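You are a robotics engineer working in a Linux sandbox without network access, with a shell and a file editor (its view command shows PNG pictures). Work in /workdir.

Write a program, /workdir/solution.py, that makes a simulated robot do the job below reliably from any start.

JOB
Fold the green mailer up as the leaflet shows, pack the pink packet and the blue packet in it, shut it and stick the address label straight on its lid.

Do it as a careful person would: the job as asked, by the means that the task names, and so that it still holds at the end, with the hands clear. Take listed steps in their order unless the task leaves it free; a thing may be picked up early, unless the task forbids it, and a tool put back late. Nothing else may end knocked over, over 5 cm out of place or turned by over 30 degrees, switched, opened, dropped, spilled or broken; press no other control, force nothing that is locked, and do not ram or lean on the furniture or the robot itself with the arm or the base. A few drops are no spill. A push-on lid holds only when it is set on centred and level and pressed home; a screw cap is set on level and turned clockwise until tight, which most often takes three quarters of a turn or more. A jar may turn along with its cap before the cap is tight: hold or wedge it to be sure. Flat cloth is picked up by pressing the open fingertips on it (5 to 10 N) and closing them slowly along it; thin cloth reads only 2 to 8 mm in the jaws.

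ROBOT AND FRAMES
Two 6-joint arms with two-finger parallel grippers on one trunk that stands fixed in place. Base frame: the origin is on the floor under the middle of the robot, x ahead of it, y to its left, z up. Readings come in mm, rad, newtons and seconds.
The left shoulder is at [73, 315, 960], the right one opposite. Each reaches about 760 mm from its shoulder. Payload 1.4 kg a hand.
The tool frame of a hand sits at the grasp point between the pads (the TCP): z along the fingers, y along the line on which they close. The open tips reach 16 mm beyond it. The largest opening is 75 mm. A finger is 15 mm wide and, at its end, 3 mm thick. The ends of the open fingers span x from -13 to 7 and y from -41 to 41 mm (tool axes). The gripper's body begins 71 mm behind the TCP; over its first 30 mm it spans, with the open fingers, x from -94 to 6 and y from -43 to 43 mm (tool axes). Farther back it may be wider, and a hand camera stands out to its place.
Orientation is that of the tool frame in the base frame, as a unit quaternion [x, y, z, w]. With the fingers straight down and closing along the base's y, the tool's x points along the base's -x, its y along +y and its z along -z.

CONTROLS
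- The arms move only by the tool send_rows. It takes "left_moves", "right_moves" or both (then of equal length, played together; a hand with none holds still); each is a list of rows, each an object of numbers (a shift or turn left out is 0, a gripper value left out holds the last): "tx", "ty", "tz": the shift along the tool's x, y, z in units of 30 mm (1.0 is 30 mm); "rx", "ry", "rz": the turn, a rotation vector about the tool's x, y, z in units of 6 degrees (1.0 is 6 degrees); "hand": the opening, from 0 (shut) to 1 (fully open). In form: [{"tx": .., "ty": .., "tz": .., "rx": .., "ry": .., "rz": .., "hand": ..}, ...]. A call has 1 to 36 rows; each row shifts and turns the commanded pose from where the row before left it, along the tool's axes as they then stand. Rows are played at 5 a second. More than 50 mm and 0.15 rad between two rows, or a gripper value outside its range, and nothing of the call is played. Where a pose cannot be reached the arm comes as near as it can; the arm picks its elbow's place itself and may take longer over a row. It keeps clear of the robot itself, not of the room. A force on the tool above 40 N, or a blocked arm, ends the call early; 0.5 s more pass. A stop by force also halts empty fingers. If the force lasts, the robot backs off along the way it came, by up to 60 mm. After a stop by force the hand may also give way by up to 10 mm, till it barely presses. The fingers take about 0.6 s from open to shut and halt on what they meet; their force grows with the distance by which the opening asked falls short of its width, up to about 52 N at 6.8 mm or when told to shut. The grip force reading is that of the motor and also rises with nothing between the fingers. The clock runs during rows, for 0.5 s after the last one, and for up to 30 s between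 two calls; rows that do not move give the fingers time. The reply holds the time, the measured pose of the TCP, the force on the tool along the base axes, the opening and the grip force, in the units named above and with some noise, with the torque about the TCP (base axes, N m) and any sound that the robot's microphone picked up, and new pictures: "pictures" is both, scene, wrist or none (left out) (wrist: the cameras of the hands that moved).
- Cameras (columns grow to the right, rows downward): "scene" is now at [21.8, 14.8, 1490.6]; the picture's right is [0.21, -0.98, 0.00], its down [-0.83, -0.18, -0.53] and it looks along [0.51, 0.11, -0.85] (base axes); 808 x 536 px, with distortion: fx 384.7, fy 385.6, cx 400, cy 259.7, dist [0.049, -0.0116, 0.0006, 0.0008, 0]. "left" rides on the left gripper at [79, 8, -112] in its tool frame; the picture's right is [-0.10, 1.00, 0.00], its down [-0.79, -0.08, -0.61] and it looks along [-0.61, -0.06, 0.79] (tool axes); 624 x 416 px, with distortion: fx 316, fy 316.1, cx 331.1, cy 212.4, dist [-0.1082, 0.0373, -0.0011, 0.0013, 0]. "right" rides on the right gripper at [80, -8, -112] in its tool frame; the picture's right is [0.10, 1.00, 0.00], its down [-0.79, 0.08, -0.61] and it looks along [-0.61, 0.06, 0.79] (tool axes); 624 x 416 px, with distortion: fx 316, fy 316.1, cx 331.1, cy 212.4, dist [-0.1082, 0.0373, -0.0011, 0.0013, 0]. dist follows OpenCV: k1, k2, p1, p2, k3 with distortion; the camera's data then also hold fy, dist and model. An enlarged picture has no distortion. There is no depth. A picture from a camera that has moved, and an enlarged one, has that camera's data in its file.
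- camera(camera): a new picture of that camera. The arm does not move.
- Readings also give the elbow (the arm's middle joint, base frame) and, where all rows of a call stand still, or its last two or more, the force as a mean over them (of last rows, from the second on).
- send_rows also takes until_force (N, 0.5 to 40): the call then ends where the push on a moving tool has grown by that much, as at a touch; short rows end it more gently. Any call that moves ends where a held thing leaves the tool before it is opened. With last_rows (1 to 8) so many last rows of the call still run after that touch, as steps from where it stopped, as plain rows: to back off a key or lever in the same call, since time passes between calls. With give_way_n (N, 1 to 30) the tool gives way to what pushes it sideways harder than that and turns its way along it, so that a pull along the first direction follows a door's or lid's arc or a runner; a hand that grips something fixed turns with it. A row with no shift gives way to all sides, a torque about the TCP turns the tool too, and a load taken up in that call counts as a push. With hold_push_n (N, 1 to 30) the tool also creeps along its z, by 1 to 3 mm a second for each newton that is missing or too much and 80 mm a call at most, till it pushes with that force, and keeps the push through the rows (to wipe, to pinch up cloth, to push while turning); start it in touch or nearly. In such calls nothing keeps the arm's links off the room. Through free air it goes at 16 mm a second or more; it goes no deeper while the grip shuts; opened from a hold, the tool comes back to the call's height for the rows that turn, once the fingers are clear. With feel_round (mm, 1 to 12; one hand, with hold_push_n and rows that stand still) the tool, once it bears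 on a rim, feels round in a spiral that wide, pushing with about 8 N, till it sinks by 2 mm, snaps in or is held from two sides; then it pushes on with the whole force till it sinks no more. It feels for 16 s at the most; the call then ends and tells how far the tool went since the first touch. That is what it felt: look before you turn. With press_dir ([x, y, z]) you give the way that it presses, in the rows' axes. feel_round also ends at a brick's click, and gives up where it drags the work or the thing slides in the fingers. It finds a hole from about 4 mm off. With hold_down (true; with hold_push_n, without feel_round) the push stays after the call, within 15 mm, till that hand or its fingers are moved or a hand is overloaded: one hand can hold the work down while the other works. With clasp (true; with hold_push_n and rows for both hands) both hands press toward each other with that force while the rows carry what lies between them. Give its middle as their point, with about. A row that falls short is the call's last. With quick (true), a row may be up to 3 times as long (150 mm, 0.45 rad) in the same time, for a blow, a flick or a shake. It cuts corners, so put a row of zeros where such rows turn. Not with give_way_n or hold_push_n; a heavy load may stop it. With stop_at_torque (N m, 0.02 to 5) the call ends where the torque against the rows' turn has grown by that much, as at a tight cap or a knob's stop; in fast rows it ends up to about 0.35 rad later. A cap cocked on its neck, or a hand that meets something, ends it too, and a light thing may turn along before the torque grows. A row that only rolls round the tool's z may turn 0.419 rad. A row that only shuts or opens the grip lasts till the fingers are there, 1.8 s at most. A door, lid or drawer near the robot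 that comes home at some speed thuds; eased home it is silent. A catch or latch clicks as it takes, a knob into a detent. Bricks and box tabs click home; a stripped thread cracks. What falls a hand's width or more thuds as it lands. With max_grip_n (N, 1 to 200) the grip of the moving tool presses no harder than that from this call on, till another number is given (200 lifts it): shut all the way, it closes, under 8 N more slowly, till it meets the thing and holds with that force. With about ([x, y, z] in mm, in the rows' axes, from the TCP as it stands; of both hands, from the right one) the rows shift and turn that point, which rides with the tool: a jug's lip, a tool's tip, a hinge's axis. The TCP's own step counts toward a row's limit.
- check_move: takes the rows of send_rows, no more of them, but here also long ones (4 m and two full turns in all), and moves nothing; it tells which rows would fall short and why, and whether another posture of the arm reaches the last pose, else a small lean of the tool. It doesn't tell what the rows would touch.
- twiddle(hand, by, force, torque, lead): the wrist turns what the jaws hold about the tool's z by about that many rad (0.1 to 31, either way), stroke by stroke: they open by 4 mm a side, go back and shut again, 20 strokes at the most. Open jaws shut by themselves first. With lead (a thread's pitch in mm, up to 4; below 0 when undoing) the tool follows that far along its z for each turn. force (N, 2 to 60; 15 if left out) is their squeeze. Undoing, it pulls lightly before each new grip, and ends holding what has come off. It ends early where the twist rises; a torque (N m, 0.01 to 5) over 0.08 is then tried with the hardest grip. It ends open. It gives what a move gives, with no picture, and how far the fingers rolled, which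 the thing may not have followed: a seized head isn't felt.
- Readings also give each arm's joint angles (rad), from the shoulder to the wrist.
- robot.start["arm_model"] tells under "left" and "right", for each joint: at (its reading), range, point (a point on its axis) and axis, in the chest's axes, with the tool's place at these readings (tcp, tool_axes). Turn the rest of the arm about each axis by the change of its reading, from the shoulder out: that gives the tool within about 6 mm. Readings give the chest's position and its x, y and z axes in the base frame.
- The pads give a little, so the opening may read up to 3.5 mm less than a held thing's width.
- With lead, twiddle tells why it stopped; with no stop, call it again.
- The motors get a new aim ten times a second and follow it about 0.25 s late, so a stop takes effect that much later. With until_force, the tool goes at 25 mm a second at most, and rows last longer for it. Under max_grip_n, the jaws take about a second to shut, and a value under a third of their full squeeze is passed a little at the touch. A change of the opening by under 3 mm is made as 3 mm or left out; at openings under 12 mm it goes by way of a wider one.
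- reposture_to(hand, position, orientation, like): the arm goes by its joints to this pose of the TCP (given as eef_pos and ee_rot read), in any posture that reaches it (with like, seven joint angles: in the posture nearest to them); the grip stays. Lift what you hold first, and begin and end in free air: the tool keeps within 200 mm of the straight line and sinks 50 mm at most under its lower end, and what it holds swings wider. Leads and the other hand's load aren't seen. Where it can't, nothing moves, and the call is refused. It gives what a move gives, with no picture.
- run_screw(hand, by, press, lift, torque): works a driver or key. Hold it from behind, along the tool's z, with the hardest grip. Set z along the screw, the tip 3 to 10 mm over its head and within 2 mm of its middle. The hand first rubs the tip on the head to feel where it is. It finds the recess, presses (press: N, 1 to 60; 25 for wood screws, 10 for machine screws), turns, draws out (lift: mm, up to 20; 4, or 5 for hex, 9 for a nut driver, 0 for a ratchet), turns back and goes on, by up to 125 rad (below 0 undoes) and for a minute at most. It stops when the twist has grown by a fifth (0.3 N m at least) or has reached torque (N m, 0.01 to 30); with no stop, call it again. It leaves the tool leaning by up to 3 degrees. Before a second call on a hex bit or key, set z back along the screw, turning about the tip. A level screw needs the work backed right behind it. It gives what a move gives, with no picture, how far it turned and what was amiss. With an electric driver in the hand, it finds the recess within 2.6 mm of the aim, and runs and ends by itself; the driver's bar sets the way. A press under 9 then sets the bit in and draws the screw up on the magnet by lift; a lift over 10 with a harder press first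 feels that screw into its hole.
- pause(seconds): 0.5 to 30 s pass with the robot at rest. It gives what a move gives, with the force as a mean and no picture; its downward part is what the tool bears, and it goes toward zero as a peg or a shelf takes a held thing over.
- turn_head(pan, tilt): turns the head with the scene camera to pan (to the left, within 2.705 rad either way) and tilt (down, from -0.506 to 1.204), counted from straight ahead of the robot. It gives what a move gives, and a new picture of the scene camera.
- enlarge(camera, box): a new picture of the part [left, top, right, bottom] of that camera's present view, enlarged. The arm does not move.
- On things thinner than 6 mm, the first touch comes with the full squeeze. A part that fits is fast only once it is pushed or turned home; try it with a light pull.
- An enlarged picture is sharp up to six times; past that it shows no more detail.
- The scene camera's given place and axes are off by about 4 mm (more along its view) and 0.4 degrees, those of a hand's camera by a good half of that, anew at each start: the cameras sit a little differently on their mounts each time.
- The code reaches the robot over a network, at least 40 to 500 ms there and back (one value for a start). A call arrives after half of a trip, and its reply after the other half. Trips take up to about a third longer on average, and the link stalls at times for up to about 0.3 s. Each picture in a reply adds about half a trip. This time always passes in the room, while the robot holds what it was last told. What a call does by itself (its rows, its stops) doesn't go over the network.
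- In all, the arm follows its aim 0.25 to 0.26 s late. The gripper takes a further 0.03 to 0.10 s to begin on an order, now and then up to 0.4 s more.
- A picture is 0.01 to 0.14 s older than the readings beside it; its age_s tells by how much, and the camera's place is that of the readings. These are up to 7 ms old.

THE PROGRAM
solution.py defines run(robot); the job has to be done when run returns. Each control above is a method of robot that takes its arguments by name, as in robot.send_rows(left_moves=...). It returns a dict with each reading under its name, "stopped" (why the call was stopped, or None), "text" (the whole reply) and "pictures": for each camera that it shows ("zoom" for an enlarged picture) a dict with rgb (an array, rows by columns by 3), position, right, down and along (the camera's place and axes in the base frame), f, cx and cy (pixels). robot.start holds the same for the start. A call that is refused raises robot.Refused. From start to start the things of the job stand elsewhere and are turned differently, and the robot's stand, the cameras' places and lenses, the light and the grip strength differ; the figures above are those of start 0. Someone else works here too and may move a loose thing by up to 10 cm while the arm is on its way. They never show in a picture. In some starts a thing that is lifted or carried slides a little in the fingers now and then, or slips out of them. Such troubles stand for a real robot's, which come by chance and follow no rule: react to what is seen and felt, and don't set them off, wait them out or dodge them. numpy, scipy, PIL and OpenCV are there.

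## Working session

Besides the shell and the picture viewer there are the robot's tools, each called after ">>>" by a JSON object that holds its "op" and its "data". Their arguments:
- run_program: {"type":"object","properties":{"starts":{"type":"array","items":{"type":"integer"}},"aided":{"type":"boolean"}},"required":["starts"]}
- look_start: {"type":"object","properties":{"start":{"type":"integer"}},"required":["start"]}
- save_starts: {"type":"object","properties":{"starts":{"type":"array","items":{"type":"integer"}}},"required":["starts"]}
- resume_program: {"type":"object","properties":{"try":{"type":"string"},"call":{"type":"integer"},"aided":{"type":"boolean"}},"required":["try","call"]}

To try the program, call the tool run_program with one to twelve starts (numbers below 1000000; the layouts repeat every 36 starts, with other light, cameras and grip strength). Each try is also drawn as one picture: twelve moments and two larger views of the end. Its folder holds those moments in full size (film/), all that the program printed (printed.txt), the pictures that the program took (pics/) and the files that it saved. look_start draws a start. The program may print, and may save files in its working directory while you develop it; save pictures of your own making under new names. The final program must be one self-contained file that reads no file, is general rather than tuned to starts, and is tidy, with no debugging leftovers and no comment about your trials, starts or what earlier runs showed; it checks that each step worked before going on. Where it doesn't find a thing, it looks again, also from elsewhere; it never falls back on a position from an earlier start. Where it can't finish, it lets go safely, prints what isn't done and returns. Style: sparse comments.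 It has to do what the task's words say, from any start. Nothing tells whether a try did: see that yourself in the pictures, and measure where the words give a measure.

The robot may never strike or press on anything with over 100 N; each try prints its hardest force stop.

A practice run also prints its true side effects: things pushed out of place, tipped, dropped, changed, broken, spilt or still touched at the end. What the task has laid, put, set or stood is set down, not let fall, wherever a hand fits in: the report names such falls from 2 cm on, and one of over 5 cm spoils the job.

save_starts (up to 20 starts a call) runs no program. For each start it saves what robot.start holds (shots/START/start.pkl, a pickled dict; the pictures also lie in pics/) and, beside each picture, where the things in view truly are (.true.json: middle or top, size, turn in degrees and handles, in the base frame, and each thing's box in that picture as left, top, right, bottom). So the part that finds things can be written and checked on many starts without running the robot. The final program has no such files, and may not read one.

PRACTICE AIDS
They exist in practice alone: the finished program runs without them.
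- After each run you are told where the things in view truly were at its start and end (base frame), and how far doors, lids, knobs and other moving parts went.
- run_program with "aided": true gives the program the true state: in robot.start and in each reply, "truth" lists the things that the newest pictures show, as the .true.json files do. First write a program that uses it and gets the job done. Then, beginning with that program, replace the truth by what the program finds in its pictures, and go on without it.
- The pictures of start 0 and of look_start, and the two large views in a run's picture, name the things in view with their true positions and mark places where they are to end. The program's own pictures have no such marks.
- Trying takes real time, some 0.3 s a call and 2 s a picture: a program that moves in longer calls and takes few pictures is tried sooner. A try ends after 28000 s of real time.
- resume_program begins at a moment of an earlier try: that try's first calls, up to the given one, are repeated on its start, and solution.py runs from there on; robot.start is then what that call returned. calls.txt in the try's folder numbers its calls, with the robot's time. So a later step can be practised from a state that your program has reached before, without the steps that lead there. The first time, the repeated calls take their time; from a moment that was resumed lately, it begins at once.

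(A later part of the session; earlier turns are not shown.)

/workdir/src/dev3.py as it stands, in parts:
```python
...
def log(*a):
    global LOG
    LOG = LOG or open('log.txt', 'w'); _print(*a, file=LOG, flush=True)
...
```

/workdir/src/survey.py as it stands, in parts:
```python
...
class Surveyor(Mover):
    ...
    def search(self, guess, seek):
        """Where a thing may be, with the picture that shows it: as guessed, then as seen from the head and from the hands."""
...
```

```bash
cd /workdir && cat src/survey.py; sed -n 1,140p src/sight.py
```

```text
AREA = (140, -720), (860, 720)
PACKETS = ("pink", "blue")
SPRUNG = {"lid": 55, "tuck": 55}
# How far off an arm's joints, its base and its camera may be, then the head camera (mm and rad).
ARM_ERRORS = np.repeat([0.02, 0.07, 8, 0.02, 2, 0.005], 3)
HEAD_ERRORS = np.repeat([5, 0.007], 3)
Sighting = namedtuple("Sighting", "arm q way assumed place pivot weight")


def merit(fit):
    return fit.agreed - 2 * fit.missed - 3 * fit.stray


def sound(fit):
    return fit.agreed - 2 * fit.missed > 40


class Surveyor(Mover):
    """Finds the things on the table, and the errors of the arms and cameras."""

    def __init__(self, robot):
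        super().__init__(robot)
        self.sight, self.sightings, self.contacts, self.errors = np.eye(4), [], [], np.zeros(45)
        self.wide = View(robot.turn_head(pan=0, tilt=1.0)["pictures"]["scene"], self.sight)
        self.wood = wood_colour(self.wide)
        self.table = find_table(self.wide, self.wood)
        self.furnish()

    def view(self, low, high, top=80):
        """An enlarged picture of that part of the table, without the robot."""
        corners = self.wide.project(block(*zip(low[:2], high[:2]), (TABLE, TABLE + top)))
        size = np.array(self.wide.rgb.shape[1::-1])
        box = np.r_[np.clip(corners.min(0), 0, size - 60), np.clip(corners.max(0), 60, size)]
        view = View(self.robot.enlarge(camera="scene", box=box.astype(int).tolist())["pictures"]["zoom"], self.sight)
        view.hide(self.robot_solids())
        return view

    def view_round(self, points, margin=50):
        return self.view(points.min(0) - margin, points.max(0) + margin, points[:, 2].max() - TABLE)

    def hand_view(self, arm):
        self.hold(arm, pictures="wrist")
        view = View(self.reply["pictures"][arm.name], arm.pose @ arm.mount @ inverse(arm.read))
        view.hide(self.robot_solids())
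        return view

    def robot_solids(self):
        solids, cube = [block((-100, 153), (-450, 450), (855, 890))], block(*[(-34, 34)] * 3)
        for arm in self.arms:
            joints = limbs(arm, arm.q)[1]
            solids += [apply(arm.pose, solid) for solid in hand_shape(4 * round(arm.opening / 4)).solids]
            solids += [np.r_[cube + p, cube + q] for p, q in zip(joints, joints[1:])]
        return solids

    def search(self, guess, seek):
        """Where a thing may be, with the picture that shows it: as guessed, then as seen from the head and from the hands."""
        if guess is not None:
            yield guess, []
        self.rest()
        view = self.view(*AREA)
        yield seek(view), []
        for arm in self.arms:
            for y in (250, 90):
                self.travel(arm, Touch(posed(attitude(-25 * arm.side, 4), [290, y * arm.side, 945]), WIDEST))
                view = self.hand_view(arm)
                yield seek(view), [view]
            self.rest(arm)

    def find(self, name):
        """The pose of a packet, or of the label on its feeder."""
        clues, height = (packet_clues(name), 9) if name in PACKETS else (label_clues(self.wood), 75)
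        halves = [self.table @ frame(None, [-350, y, height]) for y in (-300, -880)]

        def seek(view):
            return max((match(view, clues, half, range(0, 360, 12), 292, 4) for half in halves), key=lambda found: found[1])[0]

        for guess, views in self.search(self.loose.get(name), seek):
            for view in [self.view_round(guess[None, :3, 3], 100), *views]:
                pose, score = match(view, clues, guess, range(0, 360, 6), 60, 2)
                self.noted("find", name, view, pose, score)
                if score > 0.65 and gap(pose, guess)[0] < 45:
                    self.loose[name] = match(view, clues[:1], pose, np.arange(-8, 8, 0.5), 6, 0.75)[0]
                    if name == "label":
                        self.loose["feeder"] = self.loose[name]
                    self.furnish()
                    return self.loose[name]
        raise Failed(f"the {name}{' packet' * (name in PACKETS)} is not to be seen")

    def card(self, place=None):
        return apply(self.place if place is None else place, card_points(tuple(self.angles.items())))

    def card_view(self, place):
        view = self.view_round(self.card(place))
        view.hide([apply(T, SOLIDS[name]) for name, T in self.loose.items()])
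        self.seen = view
        return view

    def look(self, *creases):
        """Find the mailer's place and angles; the named creases may stand anyhow."""
        middle = frame(None, [430, -40, TABLE])
        known = self.place if self.place[2, 3] else None
        for guess, _ in self.search(known, lambda view: locate(view, middle, self.angles, self.headings(), 320)):
            view = self.card_view(guess)
            starts = guess, locate(view, guess, self.angles, range(-24, 25, 4), 60)
            fit = max((fit_card(view, place, self.angles) for place in starts), key=merit)
            for crease in creases:
                doubts = [{crease: angle} for angle in (1, 12, 30, 55, 80, 105)] if fit.angles[crease] != 90 else [SPRUNG] * (crease == "lid")
                other = max([fit, *(fit_card(view, fit.place, {**fit.angles, **doubt}) for doubt in doubts)], key=merit)
                if merit(other) > merit(fit) + 15:
                    fit = other
            self.noted("look", view, fit)
            if sound(fit):
                self.place, self.angles = fit.place, fit.angles
                if self.angles["lid"] > 90:
                    self.angles["lid"] = 89
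                return
        raise Failed("the mailer is not to be seen")

    def glance(self):
        """Check the mailer's place while the hands are at it."""
        fit = fit_card(self.card_view(self.place), self.place, self.angles)
        self.noted("glance", self.seen, fit)
        if fit.missed > fit.agreed or gap(fit.place, self.place)[0] > 25:
            raise Failed("the mailer was moved")
        if sound(fit):
            self.place = fit.place

    def headings(self):
        """A shut box looks the same from both ends."""
        return heading(self.place) + np.arange(-60, 61, 6) if self.angles["lid"] > 45 else range(0, 360, 6)

    def take_stock(self):
        self.rest()
        view = self.view(*AREA)
        self.table = find_table(view, self.wood)
        self.furnish()
        self.rest()
        self.look()
        for name in (*PACKETS, "label"):
            self.find(name)
        known = card_solids(self.place, self.angles) + [apply(T, SOLIDS[name]) for name, T in self.loose.items()]
        self.others = list(find_others(view, self.wood, self.table, known))
        self.furnish()

    def viewpoints(self, arm, count):
        """Widely differing poses from which the hand's camera sees much of the blank."""
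        found = []
        eye, along = np.array([79, 8 * arm.side, -112]), unit([-0.5, -0.06 * arm.side, 0.87])
        for _ in range(4000):
            R = attitude(*RANDOM.uniform([-150, -35, -75], [150, 60, 75]))
            ray = R @ along
            target = apply(self.place, [0, 55, 0]) + [*RANDOM.uniform(-60, 60, 2), 0]
            touch = Touch(posed(R, target - ray * RANDOM.uniform(230, 330), eye))
            if ray[2] < -0.5 and touch.pose[2, 3] > TABLE + 85 and arm.at_ease(arm.solve(touch.pose), 0.15):
                spare = margins(self.stage({arm: touch, self.hand(arm.side): self.resting(self.hand(arm.side))}), self.room)
                if all(m > (15 if "joints" in name else 35) for name, m in spare.items() if name.startswith((arm.name, "hands"))):
                    found.append((arm.solve(touch.pose), touch))
            if len(found) > 12 * count:
                break
        chosen = found[:1]
        while len(chosen) < min(count, len(found)):
            chosen.append(max(found, key=lambda f: min(np.linalg.norm(f[0] - q) for q, _ in chosen)))
        while chosen:
            yield chosen.pop(np.argmin([np.abs(q - arm.aim).max() for q, _ in chosen]))[1]

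    def sighting(self, view, arm=None):
        pivot = (arm.pose if arm else self.place)[:3, 3]
        view.hide([apply(T, SOLIDS[name]) for name, T in self.loose.items()])
        fit = fit_card(view, locate(view, self.place, self.angles, (-8, -4, 0, 4, 8), 80), self.angles, pivot)
        self.noted("sighting", view, fit)
        if fit.agreed < 70 + 3 * fit.missed:
            return []
        spread = np.linalg.inv(fit.information) + np.diag(np.repeat([0.6, 0.002] if arm else [0.3, 0.0005], 3) ** 2)
        return [Sighting(arm, arm and arm.q, arm and arm.way[0], arm.pose @ arm.mount if arm else self.sight,
                         fit.place, pivot, np.linalg.inv(np.linalg.cholesky(spread)))]

    def calibrate(self):
        """Look at the flat blank with every camera, and find the errors that make all the sightings agree."""
        self.take_stock()
        sightings, before = self.sighting(self.view_round(self.card())), self.place
        for arm in self.arms:
            seen = []
            for count in (9, 4, 4):
                for touch in self.viewpoints(arm, count) if len(seen) < 8 else ():
                    self.travel(arm, touch, 35)
                    seen += self.sighting(self.hand_view(arm), arm)
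            self.rest(arm)
            if len(seen) < 6 or not sightings:
                raise Failed("the cameras do not see enough of the blank")
            sightings += seen
        self.look()
        if gap(before, self.place)[0] > 4:
            raise Failed("the blank was moved")
        self.sightings = sightings
        self.adjust()
        self.take_stock()

    def adjust(self):
        def misfit(x):
            errors, (dx, dy, yaw) = x[:42] * np.r_[ARM_ERRORS, ARM_ERRORS, HEAD_ERRORS], x[42:]
            for arm, e in zip(self.arms, (errors[:18], errors[18:36])):
                arm.offset, arm.base, arm.mount = e[:6], nudge(e[6:12], arm.shoulder), nudge(e[12:], [79, 0, -112])
            self.sight, out = nudge(errors[36:], self.wide.eye), [x]
            first = self.sightings[0].place
            place = frame(turn(UP, heading(first) + 5 * yaw), [*first[:2, 3] + [50 * dx, 50 * dy], TABLE])
            for s in self.sightings:
                camera = s.arm.true_pose(s.q, s.way) @ s.arm.mount if s.arm else self.sight
                off = s.assumed @ inverse(camera) @ place @ inverse(s.place)
                out.append(s.weight @ np.r_[apply(off, s.pivot) - s.pivot, rot_log(off[:3, :3])])
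            out += [np.full(6, 0.6 * (apply(arm.true_pose(q), TIP)[2] - TABLE - CARD)) for arm, q in self.contacts]
            return np.concatenate(out)

        for _ in range(3):
            start, slopes, weights = misfit(self.errors), approx_fprime(self.errors, misfit, 1e-4), 1
            for _ in range(10):
                step = np.linalg.solve(slopes.T * weights @ slopes, -slopes.T * weights @ start)
                left = ((start + slopes @ step)[len(step):].reshape(-1, 6) ** 2).mean(1)
                weights = np.r_[np.ones(len(step)), np.repeat(1 / (1 + left / 6), 6)]
            self.errors = self.errors + step
        self.noted("adjusted", misfit(self.errors))
        if np.median(np.abs(misfit(self.errors))) > 2:
            self.sightings = []
            raise Failed("the cameras do not agree")
def tint(rgb, colour):
    """Above zero where a pixel has the colour."""
    r, g, b = np.moveaxis(rgb, -1, 0)
    excess, least = {"green": (g - np.maximum(r, b), 0.11), "blue": (b - np.maximum(r, g), 0.16),
                     "pink": (np.minimum((r + b) / 2 - g, r - b), 0.13)}[colour]
    return excess / ((r + g + b) / 3 + 15) - least


class Chart:
    """A level grid of points, to which pictures are mapped."""

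    def __init__(self, low, high, pitch, height=TABLE):
        self.low, self.pitch, self.height = np.array(low[:2], float), pitch, height
        x, y = np.meshgrid(*(np.arange(a, b, pitch) for a, b in zip(self.low, high)))
        self.points = np.dstack([x, y, np.full(x.shape, height)])

    def cells(self, points):
        return (np.asarray(points)[..., :2] - self.low) / self.pitch

    def shadow(self, solids, eye):
        """The cells that these convex solids hide from the eye."""
        mask = np.zeros(self.points.shape[:2], np.uint8)
        for points in solids:
            cast = eye + (points - eye) * (self.height - eye[2]) / np.minimum(points[:, 2:] - eye[2], -1)
            cv2.fillConvexPoly(mask, cv2.convexHull((8 * self.cells(cast)).astype(np.int32)), 1, shift=3)
        return mask > 0

    def patches(self, mask, least):
        """The points of each connected patch of at least that area, the largest first."""
        count, index = cv2.connectedComponents(mask.astype(np.uint8), connectivity=4)
        areas = np.bincount(index.ravel()) * self.pitch ** 2
        return [self.points[index == i, :2].astype(np.float32) for i in np.argsort(-areas) if i and areas[i] > least]


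class View:
    """A picture with the pose of its camera."""

    def __init__(self, picture, correction):
        axes = Rotation.from_matrix(np.transpose([picture[axis] for axis in ("right", "down", "along")])).as_matrix()
        self.correction, self.pose = correction, correction @ frame(axes, picture["position"])
        self.eye = self.pose[:3, 3]
        self.focus, self.centre = np.array([picture["f"], picture.get("fy", picture["f"])]), (picture["cx"], picture["cy"])
        self.lens = picture.get("dist", np.zeros(5))
        self.rgb = cv2.GaussianBlur(np.float32(picture["rgb"]), (0, 0), 0.7)

    def project(self, points):
        local = apply(inverse(self.pose), points)
        x, y = np.moveaxis(np.clip(local[..., :2] / np.maximum(local[..., 2:], 1), -1.5, 1.5), -1, 0)
        r, (k1, k2, p1, p2) = x * x + y * y, self.lens[:4]
        scale = 1 + r * (k1 + k2 * r) + 2 * (p1 * y + p2 * x)
        return np.float32(np.stack([x * scale + p2 * r, y * scale + p1 * r], -1) * self.focus + self.centre)

    def sample(self, points):
        """The colours at a grid of points; not a number where they are hidden or out of view."""
        return cv2.remap(self.rgb, self.project(points), None, cv2.INTER_LINEAR, borderValue=[np.nan] * 3)

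    def covered(self, solids):
        mask = np.zeros(self.rgb.shape[:2], np.uint8)
        for points in solids:
            if ((points - self.eye) @ self.pose[:3, 2]).min() > 30:
                cv2.fillConvexPoly(mask, cv2.convexHull(self.project(points).astype(np.int32)), 1)
        return cv2.dilate(mask, np.ones((11, 11))) > 0

    def hide(self, solids):
        self.rgb[self.covered(solids)] = np.nan

    @cached_property
    def green(self):
        return tint(self.rgb, "green") > 0

    def edges(self, points, normals, reach):
        """How far along each normal the green ends, sought within `reach` pixels, and a pixel's size there."""
        pixel = (points - self.eye) @ self.pose[:3, 2] / self.focus[0]
        steps = np.arange(-reach, reach + 1.0)
        green = tint(self.sample(points[:, None] + (normals * pixel[:, None])[:, None] * steps[:, None]), "green")
        inner, outer = green[:, :-1], green[:, 1:]
        found = np.where((inner > 0) & (outer <= 0), steps[:-1] + inner / np.maximum(inner - outer, 1e-6), np.inf)
        return found[np.arange(len(found)), np.abs(found).argmin(1)] * pixel, pixel


def panel_rim(name):
    """Points round a panel, the way out at each, and whether the edge is a cut one."""
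    outline = np.array(PANELS[name][3], np.float32)
    sense = np.sign(cv2.contourArea(outline, True))
    rim = [(*point, *unit([q[1] - p[1], p[0] - q[0]]) * sense)
           for p, q in zip(outline, np.roll(outline, -1, 0)) for point in strung(p, q, 4.5)[1:-1]]
    points, out = np.hsplit(np.array(rim), 2)
    cut = [all(cv2.pointPolygonTest(np.float32(panel[3]), tuple(p), False) < 0 for panel in PANELS.values()) for p in points + out]
    return np.c_[points, np.zeros(len(rim))], np.c_[out, np.zeros(len(rim))], np.array(cut)


RIMS = {name: panel_rim(name) for name in PANELS}
BOUNDS = {name: ConvexHull(panel[3]).equations for name, panel in PANELS.items()}


def hangs_from(name, crease):
    return name is not None and (name == crease or hangs_from(PANELS[name][0], crease))


def card_solids(place, angles):
    return [apply(place @ T, [(u, v, CARD / 2) for u, v in PANELS[name][3]]) for name, T in folded(angles).items()]


def first_hit(eye, points, poses):
    """Where the ray to each point meets the card, as a share of the way to the point."""
    nearest = np.full(len(points), np.inf)
    for name, T in poses.items():
        start = apply(inverse(T), eye)
        rays = apply(inverse(T), points) - start
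        share = (CARD * (start[2] > 0) - start[2]) / rays[:, 2]
        inside = ((start + share[:, None] * rays)[:, :2] @ BOUNDS[name][:, :2].T + BOUNDS[name][:, 2]).max(1) < 0.3
        nearest = np.where(inside & (share > 0), np.minimum(nearest, share), nearest)
    return nearest


def contour(eye, place, angles):
    """Where the eye sees the green of the card end: the points, their normals and their panels' numbers."""
    poses, rows = {name: place @ T for name, T in folded(angles).items()}, []
    for number, (name, T) in enumerate(poses.items()):
        points, out, cut = RIMS[name]
        points, out = apply(T, points + CARD * UP * (apply(inverse(T), eye)[2] > 0)), out @ T[:3, :3].T
        rays = unit(points - eye)
        across = np.cross(rays, np.cross(T[:3, 2], out))
        normals = unit(across)
        facing = (normals * out).sum(1) * (np.linalg.norm(across, axis=1) > 0.5)
        brown = cut & ((rays * out).sum(1) < -0.7)
        rows.append(np.c_[points, normals * np.sign(facing)[:, None], brown, np.full(len(cut), number)][np.abs(facing) > 0.06])
    rows = np.concatenate(rows)
    behind = first_hit(eye, rows[:, :3] + 3.5 * rows[:, 3:6], poses)
    rows = rows[np.isinf(behind) | ((rows[:, 6] > 0) & (behind > 1.01))]
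    return rows[:, :3], rows[:, 3:6], rows[:, 7].astype(int)


def match(view, clues, pose, yaws, reach, pitch):
    """The pose near this one, turned by one of the yaws, in which each clue's solids cover the most of its evidence; and the mean of that."""
    corners = apply(pose, np.concatenate([solid for _, solids in clues for solid in solids]))
    middle, radius = pose[:3, 3], np.linalg.norm(corners - pose[:3, 3], axis=1).max() + np.ptp(corners[:, 2])
    wide, close = (Chart(middle - r, middle + r, pitch, middle[2]) for r in (radius + reach, radius))
    colours = view.sample(wide.points)
    seen = [cv2.GaussianBlur(np.float32(evidence(colours)) * np.isfinite(colours[..., 0]), (0, 0), 1.5) for evidence, _ in clues]
```

```bash
cd /workdir && cat src/arrange.py; cat show.sh tmp/step.sh sum.sh
```

```text
HOLDS = np.array([(u, v, CARD + 1) for u, v in symmetric([(112, -88), (155, 0), (112, 88), (102, 188)]) + [(0, -95), (0, 262)]])
LID_HOLDS = np.array([(-64, 10, 66), (64, 10, 66)])
MIDDLE = np.array([0.0, 55.0, 0.0])
FRONT = [(-88, -59, 0), (88, -59, 0)]
DETOUR = [(0, -70, 30), (0, -90, 90), (0, -30, 30)]
SPOT = [(0, -1, 70), (0, -190, 190), (0, -45, 45)]


def gripping(u, v, direction, camera=1):
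    """Fingers flat on both faces of the unfolded blank, their tips at (u, v)."""
    return aimed([u, v, CARD / 2], [cos(direction), sin(direction), 0], [camera * sin(direction), -camera * cos(direction), 0])


def lying(x, y, yaw):
    return posed(turn(UP, yaw), [x, y, TABLE], MIDDLE)


def bearings(place):
    return np.r_[apply(place, MIDDLE)[:2], heading(place)]


def between(one, two, share):
    change = bearings(two) - bearings(one)
    return lying(*bearings(one) + share * np.r_[change[:2], (change[2] + 180) % 360 - 180])


class Arranger(Carrier):
    """Brings the mailer to where there is room to work on it."""

    def spot(self, beyond, y, yaw):
        """A place that far beyond the nearest one at which the mailer faces the robot and lies well on the table."""
        place = frame(turn(UP, yaw - 90), [365, y, TABLE])
        return shifted(place, [beyond + max(0, 18 - self.on_table(apply(place, FRONT)).min()), 0, 0])

    def course(self, goal, leeway, begun):
        """The turn and the places by which the flat blank gets past the fixed things to about the goal. A begun turn is kept up."""
        self.furnish(*PACKETS)
        room, points, found = self.room, thinned(self.card(np.eye(4)), 12), []
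        self.furnish()
        start, end = bearings(self.place), bearings(goal)
        for swing in np.array([0, -360]) + (end[2] - start[2]) % 360:
            legs = math.ceil(max(abs(swing) / 38, np.linalg.norm(end[:2] - start[:2]) / 130, 1))
            line = np.linspace(start, [*end[:2], start[2] + swing], legs + 1)

            def misfit(x):
                stops = line + np.r_[NONE, x].reshape(-1, 3)
                along = [lying(*p + share * (q - p)) for p, q in zip(stops, stops[1:]) for share in (0.3, 0.65, 1)]
                lack = [np.r_[20 - room.distances(apply(place, points))[len(TRUNK.solids):], 95 - self.on_table(apply(place, MIDDLE))] for place in along]
                lack.append(18 - self.on_table(apply(along[-1], FRONT)))
                return np.r_[np.maximum(np.concatenate(lack), 0), x * np.r_[[0.04, 0.04, 1] * (legs - 1), np.array([1.5, 0.7, 3]) / leeway]]

            if abs(swing - begun) < (120 if begun else 250):
                for nearer in (0, 25, 50):
                    fit = least_squares(misfit, np.tile([-nearer, 0.0, 0.0], legs), x_scale=30, max_nfev=25, ftol=0.01)
                    found.append((fit.cost + 20 * legs, swing, [lying(*stop) for stop in line[1:] + fit.x.reshape(-1, 3)]))
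        self.noted("course", found)
        return min(found, key=lambda f: f[0])[1:]

    def clear_way(self, places):
        """Set aside the packets that lie where the blank will pass or where the hands will work."""
        swept = [self.card(between(p, q, share)) for p, q in zip([self.place, *places], places) for share in (0, 0.25, 0.5, 0.75, 1)]
        work = apply(places[-1], Chart((-225, -60), (226, 240), 15, 0).points.reshape(-1, 3))
        taken, corner = thinned(np.concatenate([*swept, work]), 10), inverse(self.table)
        for colour in sorted(self.loose.keys() & PACKETS, key=lambda name: -self.loose[name][1, 3]):
            self.furnish(colour)
            room = self.room
            self.furnish()

            def free(pose):
                return (np.abs(apply(inverse(pose), taken)[:, :2]) - [41, 25]).max(1).min()

            def fitness(pose):
                edge = apply(pose, Shape(PACKET).points)
                near = min(room.distances(edge).min() - 10, self.on_table(edge).min(), pose[0, 3] - 285, 28)
                return min(free(pose), 60) + 3 * near - 0.05 * gap(pose, self.loose[colour])[0]

            if free(self.loose[colour]) < 12:
                grid = Chart((-570, -200), (-280, -60), 18, 9).points.reshape(-1, 3)
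                aside = max((self.table @ frame(None, point) for point in grid), key=fitness)
                if free(aside) > free(self.loose[colour]) + 15:
                    self.carry(colour, lambda yaw: [aside @ frame(turn(UP, yaw), height * UP) for height in (26, -2)], [(0, -20, 20)], self.plan)

    def drag(self, goal):
        """Slide the mailer under two fingertips; the one that goes the farther presses the harder."""
        places = [between(self.place, goal, share) for share in np.linspace(0, 1, 11)]
        holds, spacing = (LID_HOLDS, 100) if self.angles["lid"] == 90 else (HOLDS, 230)
        tracks = np.array([apply(place, holds) for place in places]).transpose(1, 0, 2)
        speeds = np.gradient(tracks, axis=1) + 1e-3

        def hands(k, one, two, *leans):
            out = {}
            for arm, i, lean in zip(self.arms, (one, two), (leans[:3], leans[3:])):
                push = np.clip(16 * np.linalg.norm(speeds[i]) / np.linalg.norm(speeds[[one, two]], axis=(1, 2)).max(), 6, 13)
                out[arm] = fingertip(arm, tracks[i, k], *lean)._replace(force=push * (0.5 * unit(speeds[i, k]) - UP))
            return out

        def still(touches, height, pressing=0):
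            return {arm: backed(t, height * UP, force=t.force * UP * pressing) for arm, t in touches.items()}

        def stages(*settings):
            return [self.stage(hands(k, *settings), place=places[k]) for k in (0, 5, 10)] + [
                self.stage(still(hands(k, *settings), 0, 1), place=places[k]) for k in (0, 10)]

        def awkwardness(pair):
            reach = [np.linalg.norm((tracks[i] - arm.shoulder)[:, :2], axis=1) for i, arm in zip(pair, self.arms)]
            return np.abs(np.subtract(reach, 350)).max(1).sum() + 2 * max(0, 290 - tracks[pair, :, 0].min())

        usable = [i for i, track in enumerate(tracks) if self.on_table(track).min() > 15 and (holds[i, 1] >= 0 or self.angles["front"] < 4)]
        pairs = sorted(((i, j) for i in usable for j in usable if np.linalg.norm(holds[i] - holds[j]) > spacing), key=awkwardness)
        settings = self.plan("slide the blank", stages, FINGERTIP * 2, ways=pairs[:3])
        steps = [hands(k, *settings) for k in range(len(places))]
        for arm, touch in still(steps[0], 30).items():
            self.travel(arm, touch)
        self.glance()
        self.glide(still(steps[0], 0), still(steps[0], 0, 0.5), still(steps[0], 0, 1), *steps,
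                   still(steps[-1], 0, 1), still(steps[-1], 0, 0.5), still(steps[-1], 0), still(steps[-1], 50))
        self.place = between(self.place, goal, 0.85)
        self.rest()
        self.look()

    def arrange(self, goal, leeway=3):
        swing = 0
        for _ in range(12):
            swing, places = self.course(goal, leeway, swing)
            self.clear_way(places)
            distance, angle = gap(self.place, places[-1])
            if distance < 12 and angle < 0.09:
                return
            try:
                self.drag(places[0])
            except NoRoom:
                self.drag(between(self.place, places[0], 0.45))
        raise Failed("the blank does not slide into place")

    def lay_out(self):
        """Turn the blank to face the robot and touch it with each hand, which tells how far the fingertips stand from their camera."""
        self.furnish(*PACKETS)
        _, spot = self.best(lambda *s: [self.stage({}, place=self.spot(*s))], [(12, -1, 70), SPOT[1], (5, -45, 45)], [(0, -140, 0)])
        self.arrange(self.spot(*spot))
        for arm in self.arms:
            touch = fingertip(arm, apply(self.place, [-60 * arm.side, 0, CARD]))._replace(force=-6 * UP)
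            self.press({arm: touch})
            self.glance()
            self.contacts.append((arm, arm.loaded))
            self.leave(arm, 40 * UP)
            self.rest(arm)
        self.adjust()

    def front_grip(self, place, angles, u, slant, side=1):
        pose = place @ panel_pose("front", {**self.angles, **angles}) @ gripping(side * u, -82, 90 + side * slant, side)
        return Touch(pose, at=apply(inverse(pose) @ place, [side * u, -59, 0]), on=("front", ("front ear", side)))

    def grasp(self, arm, touch, away, opening=40, check=None):
        self.approach(arm, backed(touch, NONE, opening=opening), away, check)
        self.hold(arm, 1, 0, max_grip_n=200)
        if not 1.0 < arm.opening < 5.0:
            raise Failed(f"the {arm.name} hand did not get hold of the card")

    def slid(self, goal, side, u, slant, *detour):
        places = [lying(*bearings(between(self.place, goal, share)) + sin(180 * share) * np.array(detour or 0)) for share in np.linspace(0, 1, 5)]
        return [self.stage({self.hand(side): self.front_grip(place, {}, u, slant, side)}, place=place) for place in places]

    def slide(self, goal, side, *grip):
        arm, (first, *later) = self.hand(side), self.slid(goal, side, *grip)
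        self.grasp(arm, first.hands[arm], 60 * UP, 30, self.glance)
        self.glide(*[stage.hands for stage in later])
        self.settle(arm)
        self.place = goal

    def bring(self, goal):
        """Move the mailer: under the fingertips while it is flat or shut, else by its front wall."""
        if self.angles["front"] < 60 or self.angles["lid"] == 90:
            return self.arrange(goal, 1)
        side, *grip = self.plan("move the box", partial(self.slid, goal), [(0, -40, 40), (0, -25, 40), *DETOUR], ways=[(1,), (-1,)])
        self.slide(goal, side, *grip)
        self.leave(self.hand(side), 65 * UP, 24)
        self.rest()
        self.look()

    def prepare(self, what, make, ranges, others=(), ways=((),)):
        """Plan a step, after moving the mailer if there is more room for the step elsewhere."""
        def elsewhere(*settings):
            self.place = self.spot(*settings[-3:])
            stages, self.place = [self.stage({}), *make(*settings[:-3])], here
            return stages

        here, (least, settings) = self.place, self.best(make, ranges, others, ways)
        if least < 1:
            guesses = [(*guess, 0, y, 0) for y in (110, -110) for guess in ([liked for liked, _, _ in ranges], *others)]
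            better, moved = self.best(elsewhere, ranges + SPOT, [(*settings[-len(ranges):], 0, here[1, 3], heading(here) + 90), *guesses], ways)
            self.noted("elsewhere", what, least, better, moved[-3:])
            if better > max(least + 3, -4):
                self.bring(self.spot(*moved[-3:]))
                least, settings = self.best(make, ranges, [moved[-3 - len(ranges):-3]], ways)
        return self.approved(what, make, least, settings)
# show.sh RUN START FROM [TO] [all]: log of steps FROM..TO
awk -v a=$3 -v b=${4:-$3} '/^==/{n=$2} n>=a&&n<=b' /workdir/runs/$(printf %03d $1)_start$2/log.txt | grep -v '^!! [0-9.]* stops so far[^|]*$' | ( [ -n "$5" ] && cat || grep -v "^     [lr] miss" ) | sed 's/stops so far[^|]*| //; s/; the commanded pose is now.*//' | cut -c1-${W:-200}
# step.sh RUN START "name": the log of all steps with that name
awk -v p="$3" '/^==/{on=index($0,p)} on' /workdir/runs/$(printf %03d $1)_start$2/log.txt
# sum.sh RUN: per start, the failures and how it ended
for d in $(ls -d /workdir/runs/$(printf %03d $1)_start* | sort -t t -k3 -n); do echo "$(basename $d | cut -d_ -f2): $(awk '/^==/{split($0,a,"|"); s=substr(a[1],4); t=a[2]} /^FAILED/{printf "[%s> %s] ", s, substr($0,8,60)} /^(DONE|UNTIL|GAVE|CRASH)/{printf "%s @%s%s", substr($0,1,40), s, t}' $d/log.txt)"; done
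```

```bash
cd /workdir && sed -n 140,250p src/sight.py; cat src/dev3.py
```

```text
    seen = [cv2.GaussianBlur(np.float32(evidence(colours)) * np.isfinite(colours[..., 0]), (0, 0), 1.5) for evidence, _ in clues]
    found = []
    for yaw in yaws:
        turned = tipped(middle, UP, yaw) @ pose
        masks = np.float32([close.shadow([apply(turned, solid) for solid in solids], view.eye) for _, solids in clues])
        _, score, _, cell = cv2.minMaxLoc(sum(cv2.matchTemplate(*pair, cv2.TM_CCORR) for pair in zip(seen, masks)))
        found.append((score, shifted(turned, [*(pitch * np.array(cell) - reach), 0]), score / masks.sum()))
    return max(found, key=lambda f: f[0])[1:]


def locate(view, place, angles, yaws, reach):
    return match(view, [(lambda rgb: 2 * (tint(rgb, "green") > 0) - 1, card_solids(np.eye(4), angles))], place, yaws, reach, 4)[0]


# `agreed` and `missed` count the visible points of the contour that do and do not lie on an edge in the picture;
# `stray` is the green area (cm2) that the fit leaves unexplained.
Fit = namedtuple("Fit", "place angles information agreed missed stray")


def fit_card(view, place, angles, pivot=None):
    """Fit the place and the angles of the loose creases; with a pivot the card may also leave the table."""
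    loose = [name for name, angle in angles.items() if angle % 90]
    hangs = np.array([[hangs_from(name, crease) for crease in loose] for name in PANELS])
    lying = 1e-5 if pivot is None else 1
    prior = np.r_[30, 30, 30 * lying, 0.2 * lying, 0.2 * lying, 0.2, [0.08] * len(loose)] ** -2.0
    middle, angles, total = place[:3, 3] if pivot is None else pivot, dict(angles), np.zeros(len(prior))
    for reach in (30, 24, 18, 13, 9, 7, 7) + (() if pivot is None else (5, 4, 4)):
        points, normals, panels = contour(view.eye, place, angles)
        offsets, pixel = view.edges(points, normals, reach)
        hinges = [(np.cross(place[:3, :3] @ axis, points - apply(place, point)) * normals).sum(1)
                  for point, axis in (crease_line(name, angles) for name in loose)]
        slopes = np.c_[normals, np.cross(points - middle, normals), np.reshape(hinges, (-1, len(points))).T * hangs[panels]]
        found, step = np.isfinite(offsets), np.zeros(len(prior))
        slopes, wanted = slopes[found] / pixel[found, None], offsets[found] / pixel[found]
        for _ in range(5):
            weighted = slopes.T / (1 + ((wanted - slopes @ step) * 4 / reach) ** 2)
            information = weighted @ slopes + np.diag(prior)
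            step = np.linalg.solve(information, weighted @ wanted - prior * total)
        total += step
        place = nudge(step, middle) @ place
        angles.update({name: angles[name] + math.degrees(change) for name, change in zip(loose, step[6:])})
    seen, close = np.isfinite(view.sample(points[None])[0, :, 0]), np.abs(offsets) < 0.62 * reach * pixel
    stray = (view.green & ~view.covered(card_solids(place, angles))).sum() * pixel.mean() ** 2 / 100
    return Fit(place, angles, information, (seen & close).sum(), (seen & ~close).sum(), stray)


def reshaped(mask, how, cells):
    return cv2.morphologyEx(np.uint8(mask), how, cv2.getStructuringElement(cv2.MORPH_ELLIPSE, (cells, cells))) > 0


def packet_clues(colour):
    return [(lambda rgb: 3 * (tint(rgb, colour) > 0), [PACKET])]


def grey(rgb, wood):
    """The brightness of what has no colour, relative to the table's."""
    red, green, blue = np.moveaxis(rgb / wood, -1, 0)
    return np.where((blue > 1.35 * red) & (blue > 1.2 * green) & (green > red), red, np.nan)


def label_clues(wood):
    margin = [block(x, y, [0]) for x, y in (((-58, 58), (46, 92)), ((-58, -50), (-12, 46)), ((50, 58), (-12, 46)))]
    return [(lambda rgb: 2 * reshaped(grey(rgb, wood) > 0.9, cv2.MORPH_CLOSE, 5) - 1, [LABEL]),
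            (lambda rgb: 3 * (grey(rgb, wood) < 0.8) - 1, margin)]


def wood_colour(view):
    colours = view.sample(Chart((300, -350), (600, 350), 8).points)
    warmth = colours[..., 0] / (colours[..., 2] + 5)
    return np.median(colours[warmth > 0.9 * np.nanpercentile(warmth, 90)], axis=0)


def wooden(rgb, wood):
    shade = rgb / wood
    level = shade.mean(-1, keepdims=True)
    return ((np.abs(shade - level) < 0.09 * level) & (level > 0.4)).all(-1)


def find_table(view, wood):
    """The corner of the room in which the table stands, with x toward the wall behind and y toward the one on the left."""
    chart = Chart((100, -700), (1100, 800), 4)
    points = chart.points[reshaped(wooden(view.sample(chart.points), wood), cv2.MORPH_OPEN, 5)]

    def edge(values):
        values = np.sort(values)
        rank = np.arange(len(values))
        scores = rank - np.searchsorted(values, values - 12) - 0.3 * rank[::-1]
        return scores.max(), values[scores.argmax()]

    found = [(R, *map(edge, (points @ R).T[:2])) for R in (turn(UP, yaw) for yaw in np.arange(-12.25, 12.5, 0.5))]
    R, (_, x), (_, y) = max(found, key=lambda f: f[1][0] + f[2][0])
    return frame(R, R @ [x, y, TABLE])


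def find_others(view, wood, table, known):
    """Solids round whatever else stands on the table. What hides the table's far edge is tall and leans back."""
    chart = Chart((100, -800), (1000, 750), 4)
    colours, (x, y, _) = view.sample(chart.points), np.moveaxis(apply(inverse(table), chart.points), -1, 0)
    explained = wooden(colours, wood) | reshaped(chart.shadow(known, view.eye), cv2.MORPH_DILATE, 9) | np.isnan(colours[..., 0])
    mask = reshaped((15 - DEPTH < x) & (x < -25) & (y < -25) & ~explained, cv2.MORPH_OPEN, 5)
    for points in chart.patches(mask, 900):
        foot = cv2.approxPolyDP(cv2.convexHull(points), 4, True)[:, 0]
        foot = np.c_[foot, np.full(len(foot), TABLE)]
        tall = apply(inverse(table), foot)[:, 0].max() > -60
        yield np.r_[foot - 50 * UP, foot, foot + (table[:3, :3] @ [70, 0, 270] if tall else 35 * UP)]
import os, pickle, sys, io, zlib, time, glob, traceback
np.set_printoptions(precision=1, suppress=True, linewidth=190)
STEPSNAP=0; LOG=None; DRY=False; T0=time.time(); NSNAP=[0]; TRUTH={}
def log(*a):
    global LOG
    LOG = LOG or open('log.txt', 'w'); _print(*a, file=LOG, flush=True)
_print=print
NAMES={'front wall':'front','back wall':'back','lid':'lid','tuck flap':'tuck'}
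for _w,_s in(('right',1),('left',-1)):
    for _a,_b in(('front ear',)*2,('back ear',)*2,('lid wing','wing'),('outer wall','outer'),('wall top','top'),('inner wall','inner')): NAMES[f'{_w} {_a}']=(_b,_s)
def short(k): return k if isinstance(k,str) else 'LR'[k[1]>0]+''.join(w[0] for w in k[0].split())
def true_angles(): return {v:TRUTH['green mailer '+k]['now'] for k,v in NAMES.items() if 'green mailer '+k in TRUTH}
def where(n):
    t=TRUTH.get(n); return f"{[round(c) for c in t['centre']]} {t['yaw']:.0f}"+(f" tilt {t['tilt']}" if t.get('tilt') else '') if t else '-'
def mine(T): return f"{[round(c) for c in T[:3,3]]} {heading(T):.0f}"
def told(est=None):
    o=[]
    for k,v in sorted(true_angles().items(),key=lambda kv:short(kv[0])):
        off=est is not None and abs(est[k]-v)>3.5
        if off or abs(v)>1.5 and abs(v-90)>3: o.append('%s=%.0f'%(short(k),v)+('(%.0f)'%est[k] if off else ''))
    return ' '.join(o)
def save(tag,rgb,pts=()):
    im=np.nan_to_num(rgb)[:,:,::-1].astype(np.uint8).copy()
    for p in pts: cv2.circle(im,tuple(int(round(k)) for k in p),1,(0,0,255))
    cv2.imwrite(f's{NSNAP[0]:03d}_{tag}.jpg',im); NSNAP[0]+=1; return 's%03d'%(NSNAP[0]-1)
def snap(b,tag,cam='scene'):
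    if cam=='scene':
        x,y=b.wide.project(apply(b.place,[0,20,50])); r=b.robot.enlarge(camera=cam,box=[int(x-150),int(y-110),int(x+150),int(y+90)]); cam='zoom'
    else: r=b.robot.camera(camera=cam)
    log('*',save(tag,r['pictures'][cam]['rgb']),tag,where('green mailer'),told(),'open',[a.opening for a in b.arms]); return r
def trace(b,arm,t,miss,extra): log('    ',arm.name[0],'miss',miss,'F',t.axes@t.force,'extra',extra[:t.free],'read',-t.axes@arm.force); STEPSNAP and b.snap('g',arm.name)
def worst(make,settings,room):
    w={}
    for i,st in enumerate(make(*settings)):
        for k,v in margins(st,room).items():
            if v<float(os.environ.get("SHOW",6)) and v<w.get(k,(99,))[0]: w[k]=(round(v),i)
    return w
def planned(b,what,make,s):
    w=worst(make,s,b.room); log('  plan',what,np.array(s).round().astype(int).tolist(),w); b.drawn(what,make(*s))
    for a in b.arms:
        m,i=w.get(a.name+' joints',(9,0))
        if m<0: log('    joints',a.name,np.round(a.solve(make(*s)[i].hands[a].pose),2).tolist())
class Until(BaseException): pass
def noted(b,what,*a):
    if what=='route':
        if a[1]>12: log('  route',a[0].name,'%.0f'%a[1],[int(i) for i in a[2]])
    elif what in('find','hover'):
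        n,v,T,sc=a; k=n.split()[0]; log(' ',what,save(what,v.rgb,v.project(apply(T,Shape(SOLIDS[k],pitch=8).points))),n,mine(T),'%.2f'%sc,'true',where('address label' if k=='label' else k+' packet'))
    elif what in('look','glance'):
        v,F=a; log(' ',what,save(what,v.rgb,v.project(contour(v.eye,F.place,F.angles)[0])),F.agreed,F.missed,mine(F.place),'true',where('green mailer'),told(F.angles))
    elif what=='sighting':
        v,F=a; d=gap(F.place,b.place); log('     sight',save(what,v.rgb,v.project(contour(v.eye,F.place,F.angles)[0])),F.agreed,F.missed,'%.1f %.1f'%(d[0],np.degrees(d[1])))
    elif what=='adjusted': r=a[0][len(b.errors):].reshape(-1,6); log('  adjusted max %.1f'%np.abs(b.errors).max(),'rms',np.sqrt((r**2).mean(1)))
    elif what=='course': log('  course',[(round(c),[bearings(p).round().astype(int).tolist() for p in ps]) for c,_,ps in sorted(a[0],key=lambda f:f[0])][:1])
    elif what=='failed': log('FAILED',a[0]); b.snap('failed')
    elif what=='step':
        b.nstep=getattr(b,'nstep',-1)+1; checkpoint(b,a[0])
        if UNTIL and UNTIL in a[0]: raise Until
    else: log(' ',what,*[np.round(x) if not isinstance(x,str) else x for x in a])
Mover.snap=snap; Mover.trace=trace; Mover.planned=planned; Mover.noted=noted; Mover.drawn=lambda *a:None
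_take=Body.take
def take(self,reply):
    odd=[l for l in reply['text'].split('\n') if not l.startswith(('t:','left_','right_','chest','head pan','taken','stops so far')) and not('joints allow' in l and '[0.0, 0.0]' not in l and '[0.0, -0.0]' not in l) and 'times;' not in l]
    if odd and reply.get('t'): log('!!',reply.get('t'),' | '.join(odd)[:300])
    return _take(self,reply)
Body.take=take
class Counted:
    def __init__(self,robot,n=0): self._r,self._n=robot,n; self.start,self.Refused=robot.start,robot.Refused
    def __getattr__(self,name):
        f=getattr(self._r,name)
        def call(**k):
            if os.path.exists('/workdir/tmp/STOP') or time.time()-T0>LIMIT: raise Until
            self._n+=1; r=f(**k)
            if r.get('pictures') and r.get('truth'): TRUTH.clear(); TRUTH.update({t['name']:t for t in r['truth']})
            return r
        return call
class _P(pickle.Pickler):
    def persistent_id(self,o):
        if isinstance(o,Counted): return 'robot'
        if isinstance(o,type) and globals().get(o.__name__) is o and o.__module__ in(Body.__module__,Touch.__module__): return o.__name__
def checkpoint(b,name):
    f=io.BytesIO(); keep=b.reply,b.wide.rgb; b.reply={k:v for k,v in b.reply.items() if k!='pictures'}; b.seen=None; b.wide.rgb=np.zeros(b.wide.rgb.shape,bool)
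    _P(f).dump(b); b.reply,b.wide.rgb=keep
    pickle.dump((b.robot._n,zlib.compress(f.getvalue())),open(f'ck_{b.nstep}.pkl','wb'))
    log('==',b.nstep,name,'| call',b.robot._n,'t',b.reply.get('t'),'real %.0f cpu %.0f'%(time.time()-T0,time.process_time()))
def restore(robot,path):
    n,blob=pickle.load(open(path,'rb')); robot=Counted(robot,n)
    class U(pickle.Unpickler):
        def persistent_load(self,k): return robot if k=='robot' else globals()[k]
    b=U(io.BytesIO(zlib.decompress(blob))).load(); b.nstep-=1; b.tries=Counter(); b.furnish(); return b
def fix(b): pass
def run(robot):
    globals().update(print=lambda *a:None,T0=time.time())
    try:
        if RESUME:
            S=os.getcwd().split('start')[1]; r,k=RESUME.get(S) or RESUME['']; b=restore(robot,glob.glob(f'/workdir/runs/{r:03d}_start{S}/ck_{k}.pkl')[0]); fix(b)
        else: b=Worker(Counted(robot))
        b.work(); log('DONE t',b.reply.get('t'),'real %.0f cpu %.0f'%(time.time()-T0,time.process_time())); b.snap('done'); log(*[n+' '+where(n) for n in('address label','pink packet','blue packet')])
    except Until: log('UNTIL')
    except Failed as e: log('GAVE UP',e)
    except Exception: log('CRASH',traceback.format_exc()[-1500:])
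    if not DRY: robot.turn_head(pan=2.5,tilt=0)
```

```bash
cd /workdir && cat > tmp/walls.py <<'E'
import re,glob,sys
for run in sys.argv[1:]:
  for d in sorted(glob.glob(f'runs/{int(run):03d}_start*'),key=lambda d:int(d.split('start')[1])):
    out=[];step=''
    for l in open(d+'/log.txt'):
        if l.startswith('=='):
            if step and last and any(w in step for w in('raise','ear','bend','lock')): out.append(''.join(w[0] for w in step.split()[1:] if w!='the')+':'+last)
            step=l[3:].split('|')[0].strip(); last=None
        g=lambda k:(re.search(r' %s=(-?\d+)'%k,l) or [0,'90'])[1]
        if l.startswith('  look'): last=g('front')+'/'+g('back')
        if l.startswith('*') and ' bent ' in l: out.append('[%s]'%g('back'))
        if l.startswith('*') and ' front ' in l: out.append('[%s]'%g('front'))
    print(d[-7:],' '.join(out)[:190])
E
python3 tmp/walls.py 83 90
```

```text
start12 [158] rfw:90/90 [149] rbw:90/90 flbe:90/90 flfe:90/90 frbe:90/90 frfe:90/90 brsu:90/90 lrs:90/90 blsu:90/90 lls:90/90
start13 [156] rfw:90/90 [151] rbw:90/90 flbe:90/90 flfe:90/90 frbe:90/90 frfe:90/90 brsu:90/90 lrs:90/90 blsu:90/90 lls:90/90
start14 [155] rfw:90/90 [151] rbw:90/90 flbe:90/90 flfe:90/90 frbe:90/90 frfe:90/90 brsu:90/90 lrs:90/90 lrs:90/90 blsu:90/90 lls:90/90
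start15 [155] rfw:90/90 [152] rbw:90/90 flbe:90/90 flfe:90/90 frbe:90/90 frfe:90/90 brsu:90/90 lrs:90/90 blsu:90/90 lls:90/90
start16 [156] rfw:90/90 [149] rbw:90/90 flbe:90/90 flfe:90/90 frbe:90/90 frbe:90/90 frfe:90/90 brsu:90/90 lrs:90/90 blsu:90/90 lls:90/90
start17 [159] rfw:90/90 [156] rbw:90/90 flbe:90/90 flfe:90/90 frbe:90/90 frfe:90/90 brsu:90/90 lrs:90/90 blsu:90/90 lls:90/90
start18 [159] rfw:90/90 [149] rbw:90/90 flbe:90/90 flbe:90/90 flfe:90/90 frbe:90/90 frbe:80/90 frfe:90/90 brsu:90/90 lrs:90/90 blsu:90/90 lls:90/90
start19 [157] rfw:90/90 [149] rbw:90/90 flbe:90/90 flfe:90/90 frbe:90/90 frfe:90/90 brsu:90/90 lrs:90/90 blsu:90/90 lls:90/90
start20 [158] rfw:90/90 [151] rbw:90/90 flbe:90/90 flfe:90/90 frbe:90/90 frfe:83/90 brsu:90/90 lrs:90/90 blsu:90/90 lls:90/90
start21 [156] rfw:90/90 [151] rbw:90/90 flbe:90/90 flfe:81/90 frbe:81/90 frfe:83/90 brsu:90/90 lrs:90/90 blsu:90/90 lls:90/90
start22 [155] rfw:90/90 [150] rbw:90/90 flbe:90/82 flfe:82/82 frbe:90/90 frfe:84/90 brsu:90/90 lrs:90/90 blsu:90/90 lls:90/90
start23 [154] rfw:95/90 [151] rbw:90/90 flbe:90/90 flfe:90/90 frbe:90/90 frfe:90/90 brsu:90/90 lrs:90/90 blsu:90/90 lls:90/90
start24 [156] rfw:94/90 [147] rbw:90/90 flbe:90/90 flfe:90/90 frbe:90/90 frfe:90/90 brsu:90/90 lrs:90/90 blsu:90/90 lls:90/90
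start25 [157] rfw:90/90 [151] rbw:90/90 flbe:90/90 flfe:90/90 frbe:90/90 frfe:90/90 brsu:90/90 lrs:90/90 blsu:90/90 lls:90/90
start26 [156] rfw:90/90 [149] rbw:90/90 flbe:90/90 flfe:90/90 frbe:90/90 frfe:90/90 brsu:90/90 lrs:90/90 blsu:90/90 lls:90/90 lls:90/90 lls:90/90 lls:90/90 lls:90/90
start27 [157] rfw:90/90 [148] rbw:90/90 flbe:90/90 flfe:90/90 frbe:90/90 frfe:90/90 brsu:90/90 lrs:90/90 lrs:90/90 lrs:90/90 lrs:90/90
start28 [159] rfw:90/90 [152] rbw:94/90 flbe:94/90 flfe:83/90 frbe:83/90 frfe:90/90 brsu:90/90 lrs:90/90 blsu:90/90 lls:90/90
start29 [158] rfw:90/90 [148] rbw:90/90 flbe:90/90 flfe:90/90 frbe:90/90 rbw:90/90 rbw:90/90 rbw:90/90
start30 [158] rfw:95/90 [148] rbw:90/90 flbe:90/90 flfe:90/90 frbe:90/90 frfe:90/90 brsu:90/90 lrs:90/90 lrs:90/90 lrs:90/90 lrs:90/90
start31 [156] rfw:90/90 [149] rbw:90/90 flbe:90/90 flfe:90/90 frbe:90/90 frfe:90/90 brsu:90/90 lrs:90/90 blsu:90/90 lls:90/90
start32 [156] rfw:95/90 [150] rbw:90/90 flbe:90/90 flfe:85/90 frbe:90/90 frfe:90/90 brsu:90/90 lrs:90/90 blsu:90/90 lls:90/90
start33 [119] rfw:90/90 rbw:90/90 rbw:90/90 rbw:90/90 rbw:90/90
start34 [158] rfw:90/90 [153] rbw:90/90 flbe:90/90 flfe:90/90 frbe:90/90 frfe:87/90 brsu:90/90 lrs:90/90 blsu:90/90 lls:90/90
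start35 [159] rfw:90/90 [148] rbw:90/90 flbe:90/90 flfe:90/90 frbe:90/90 frfe:90/90 brsu:90/90 lrs:90/90 blsu:90/90 lls:90/90
```

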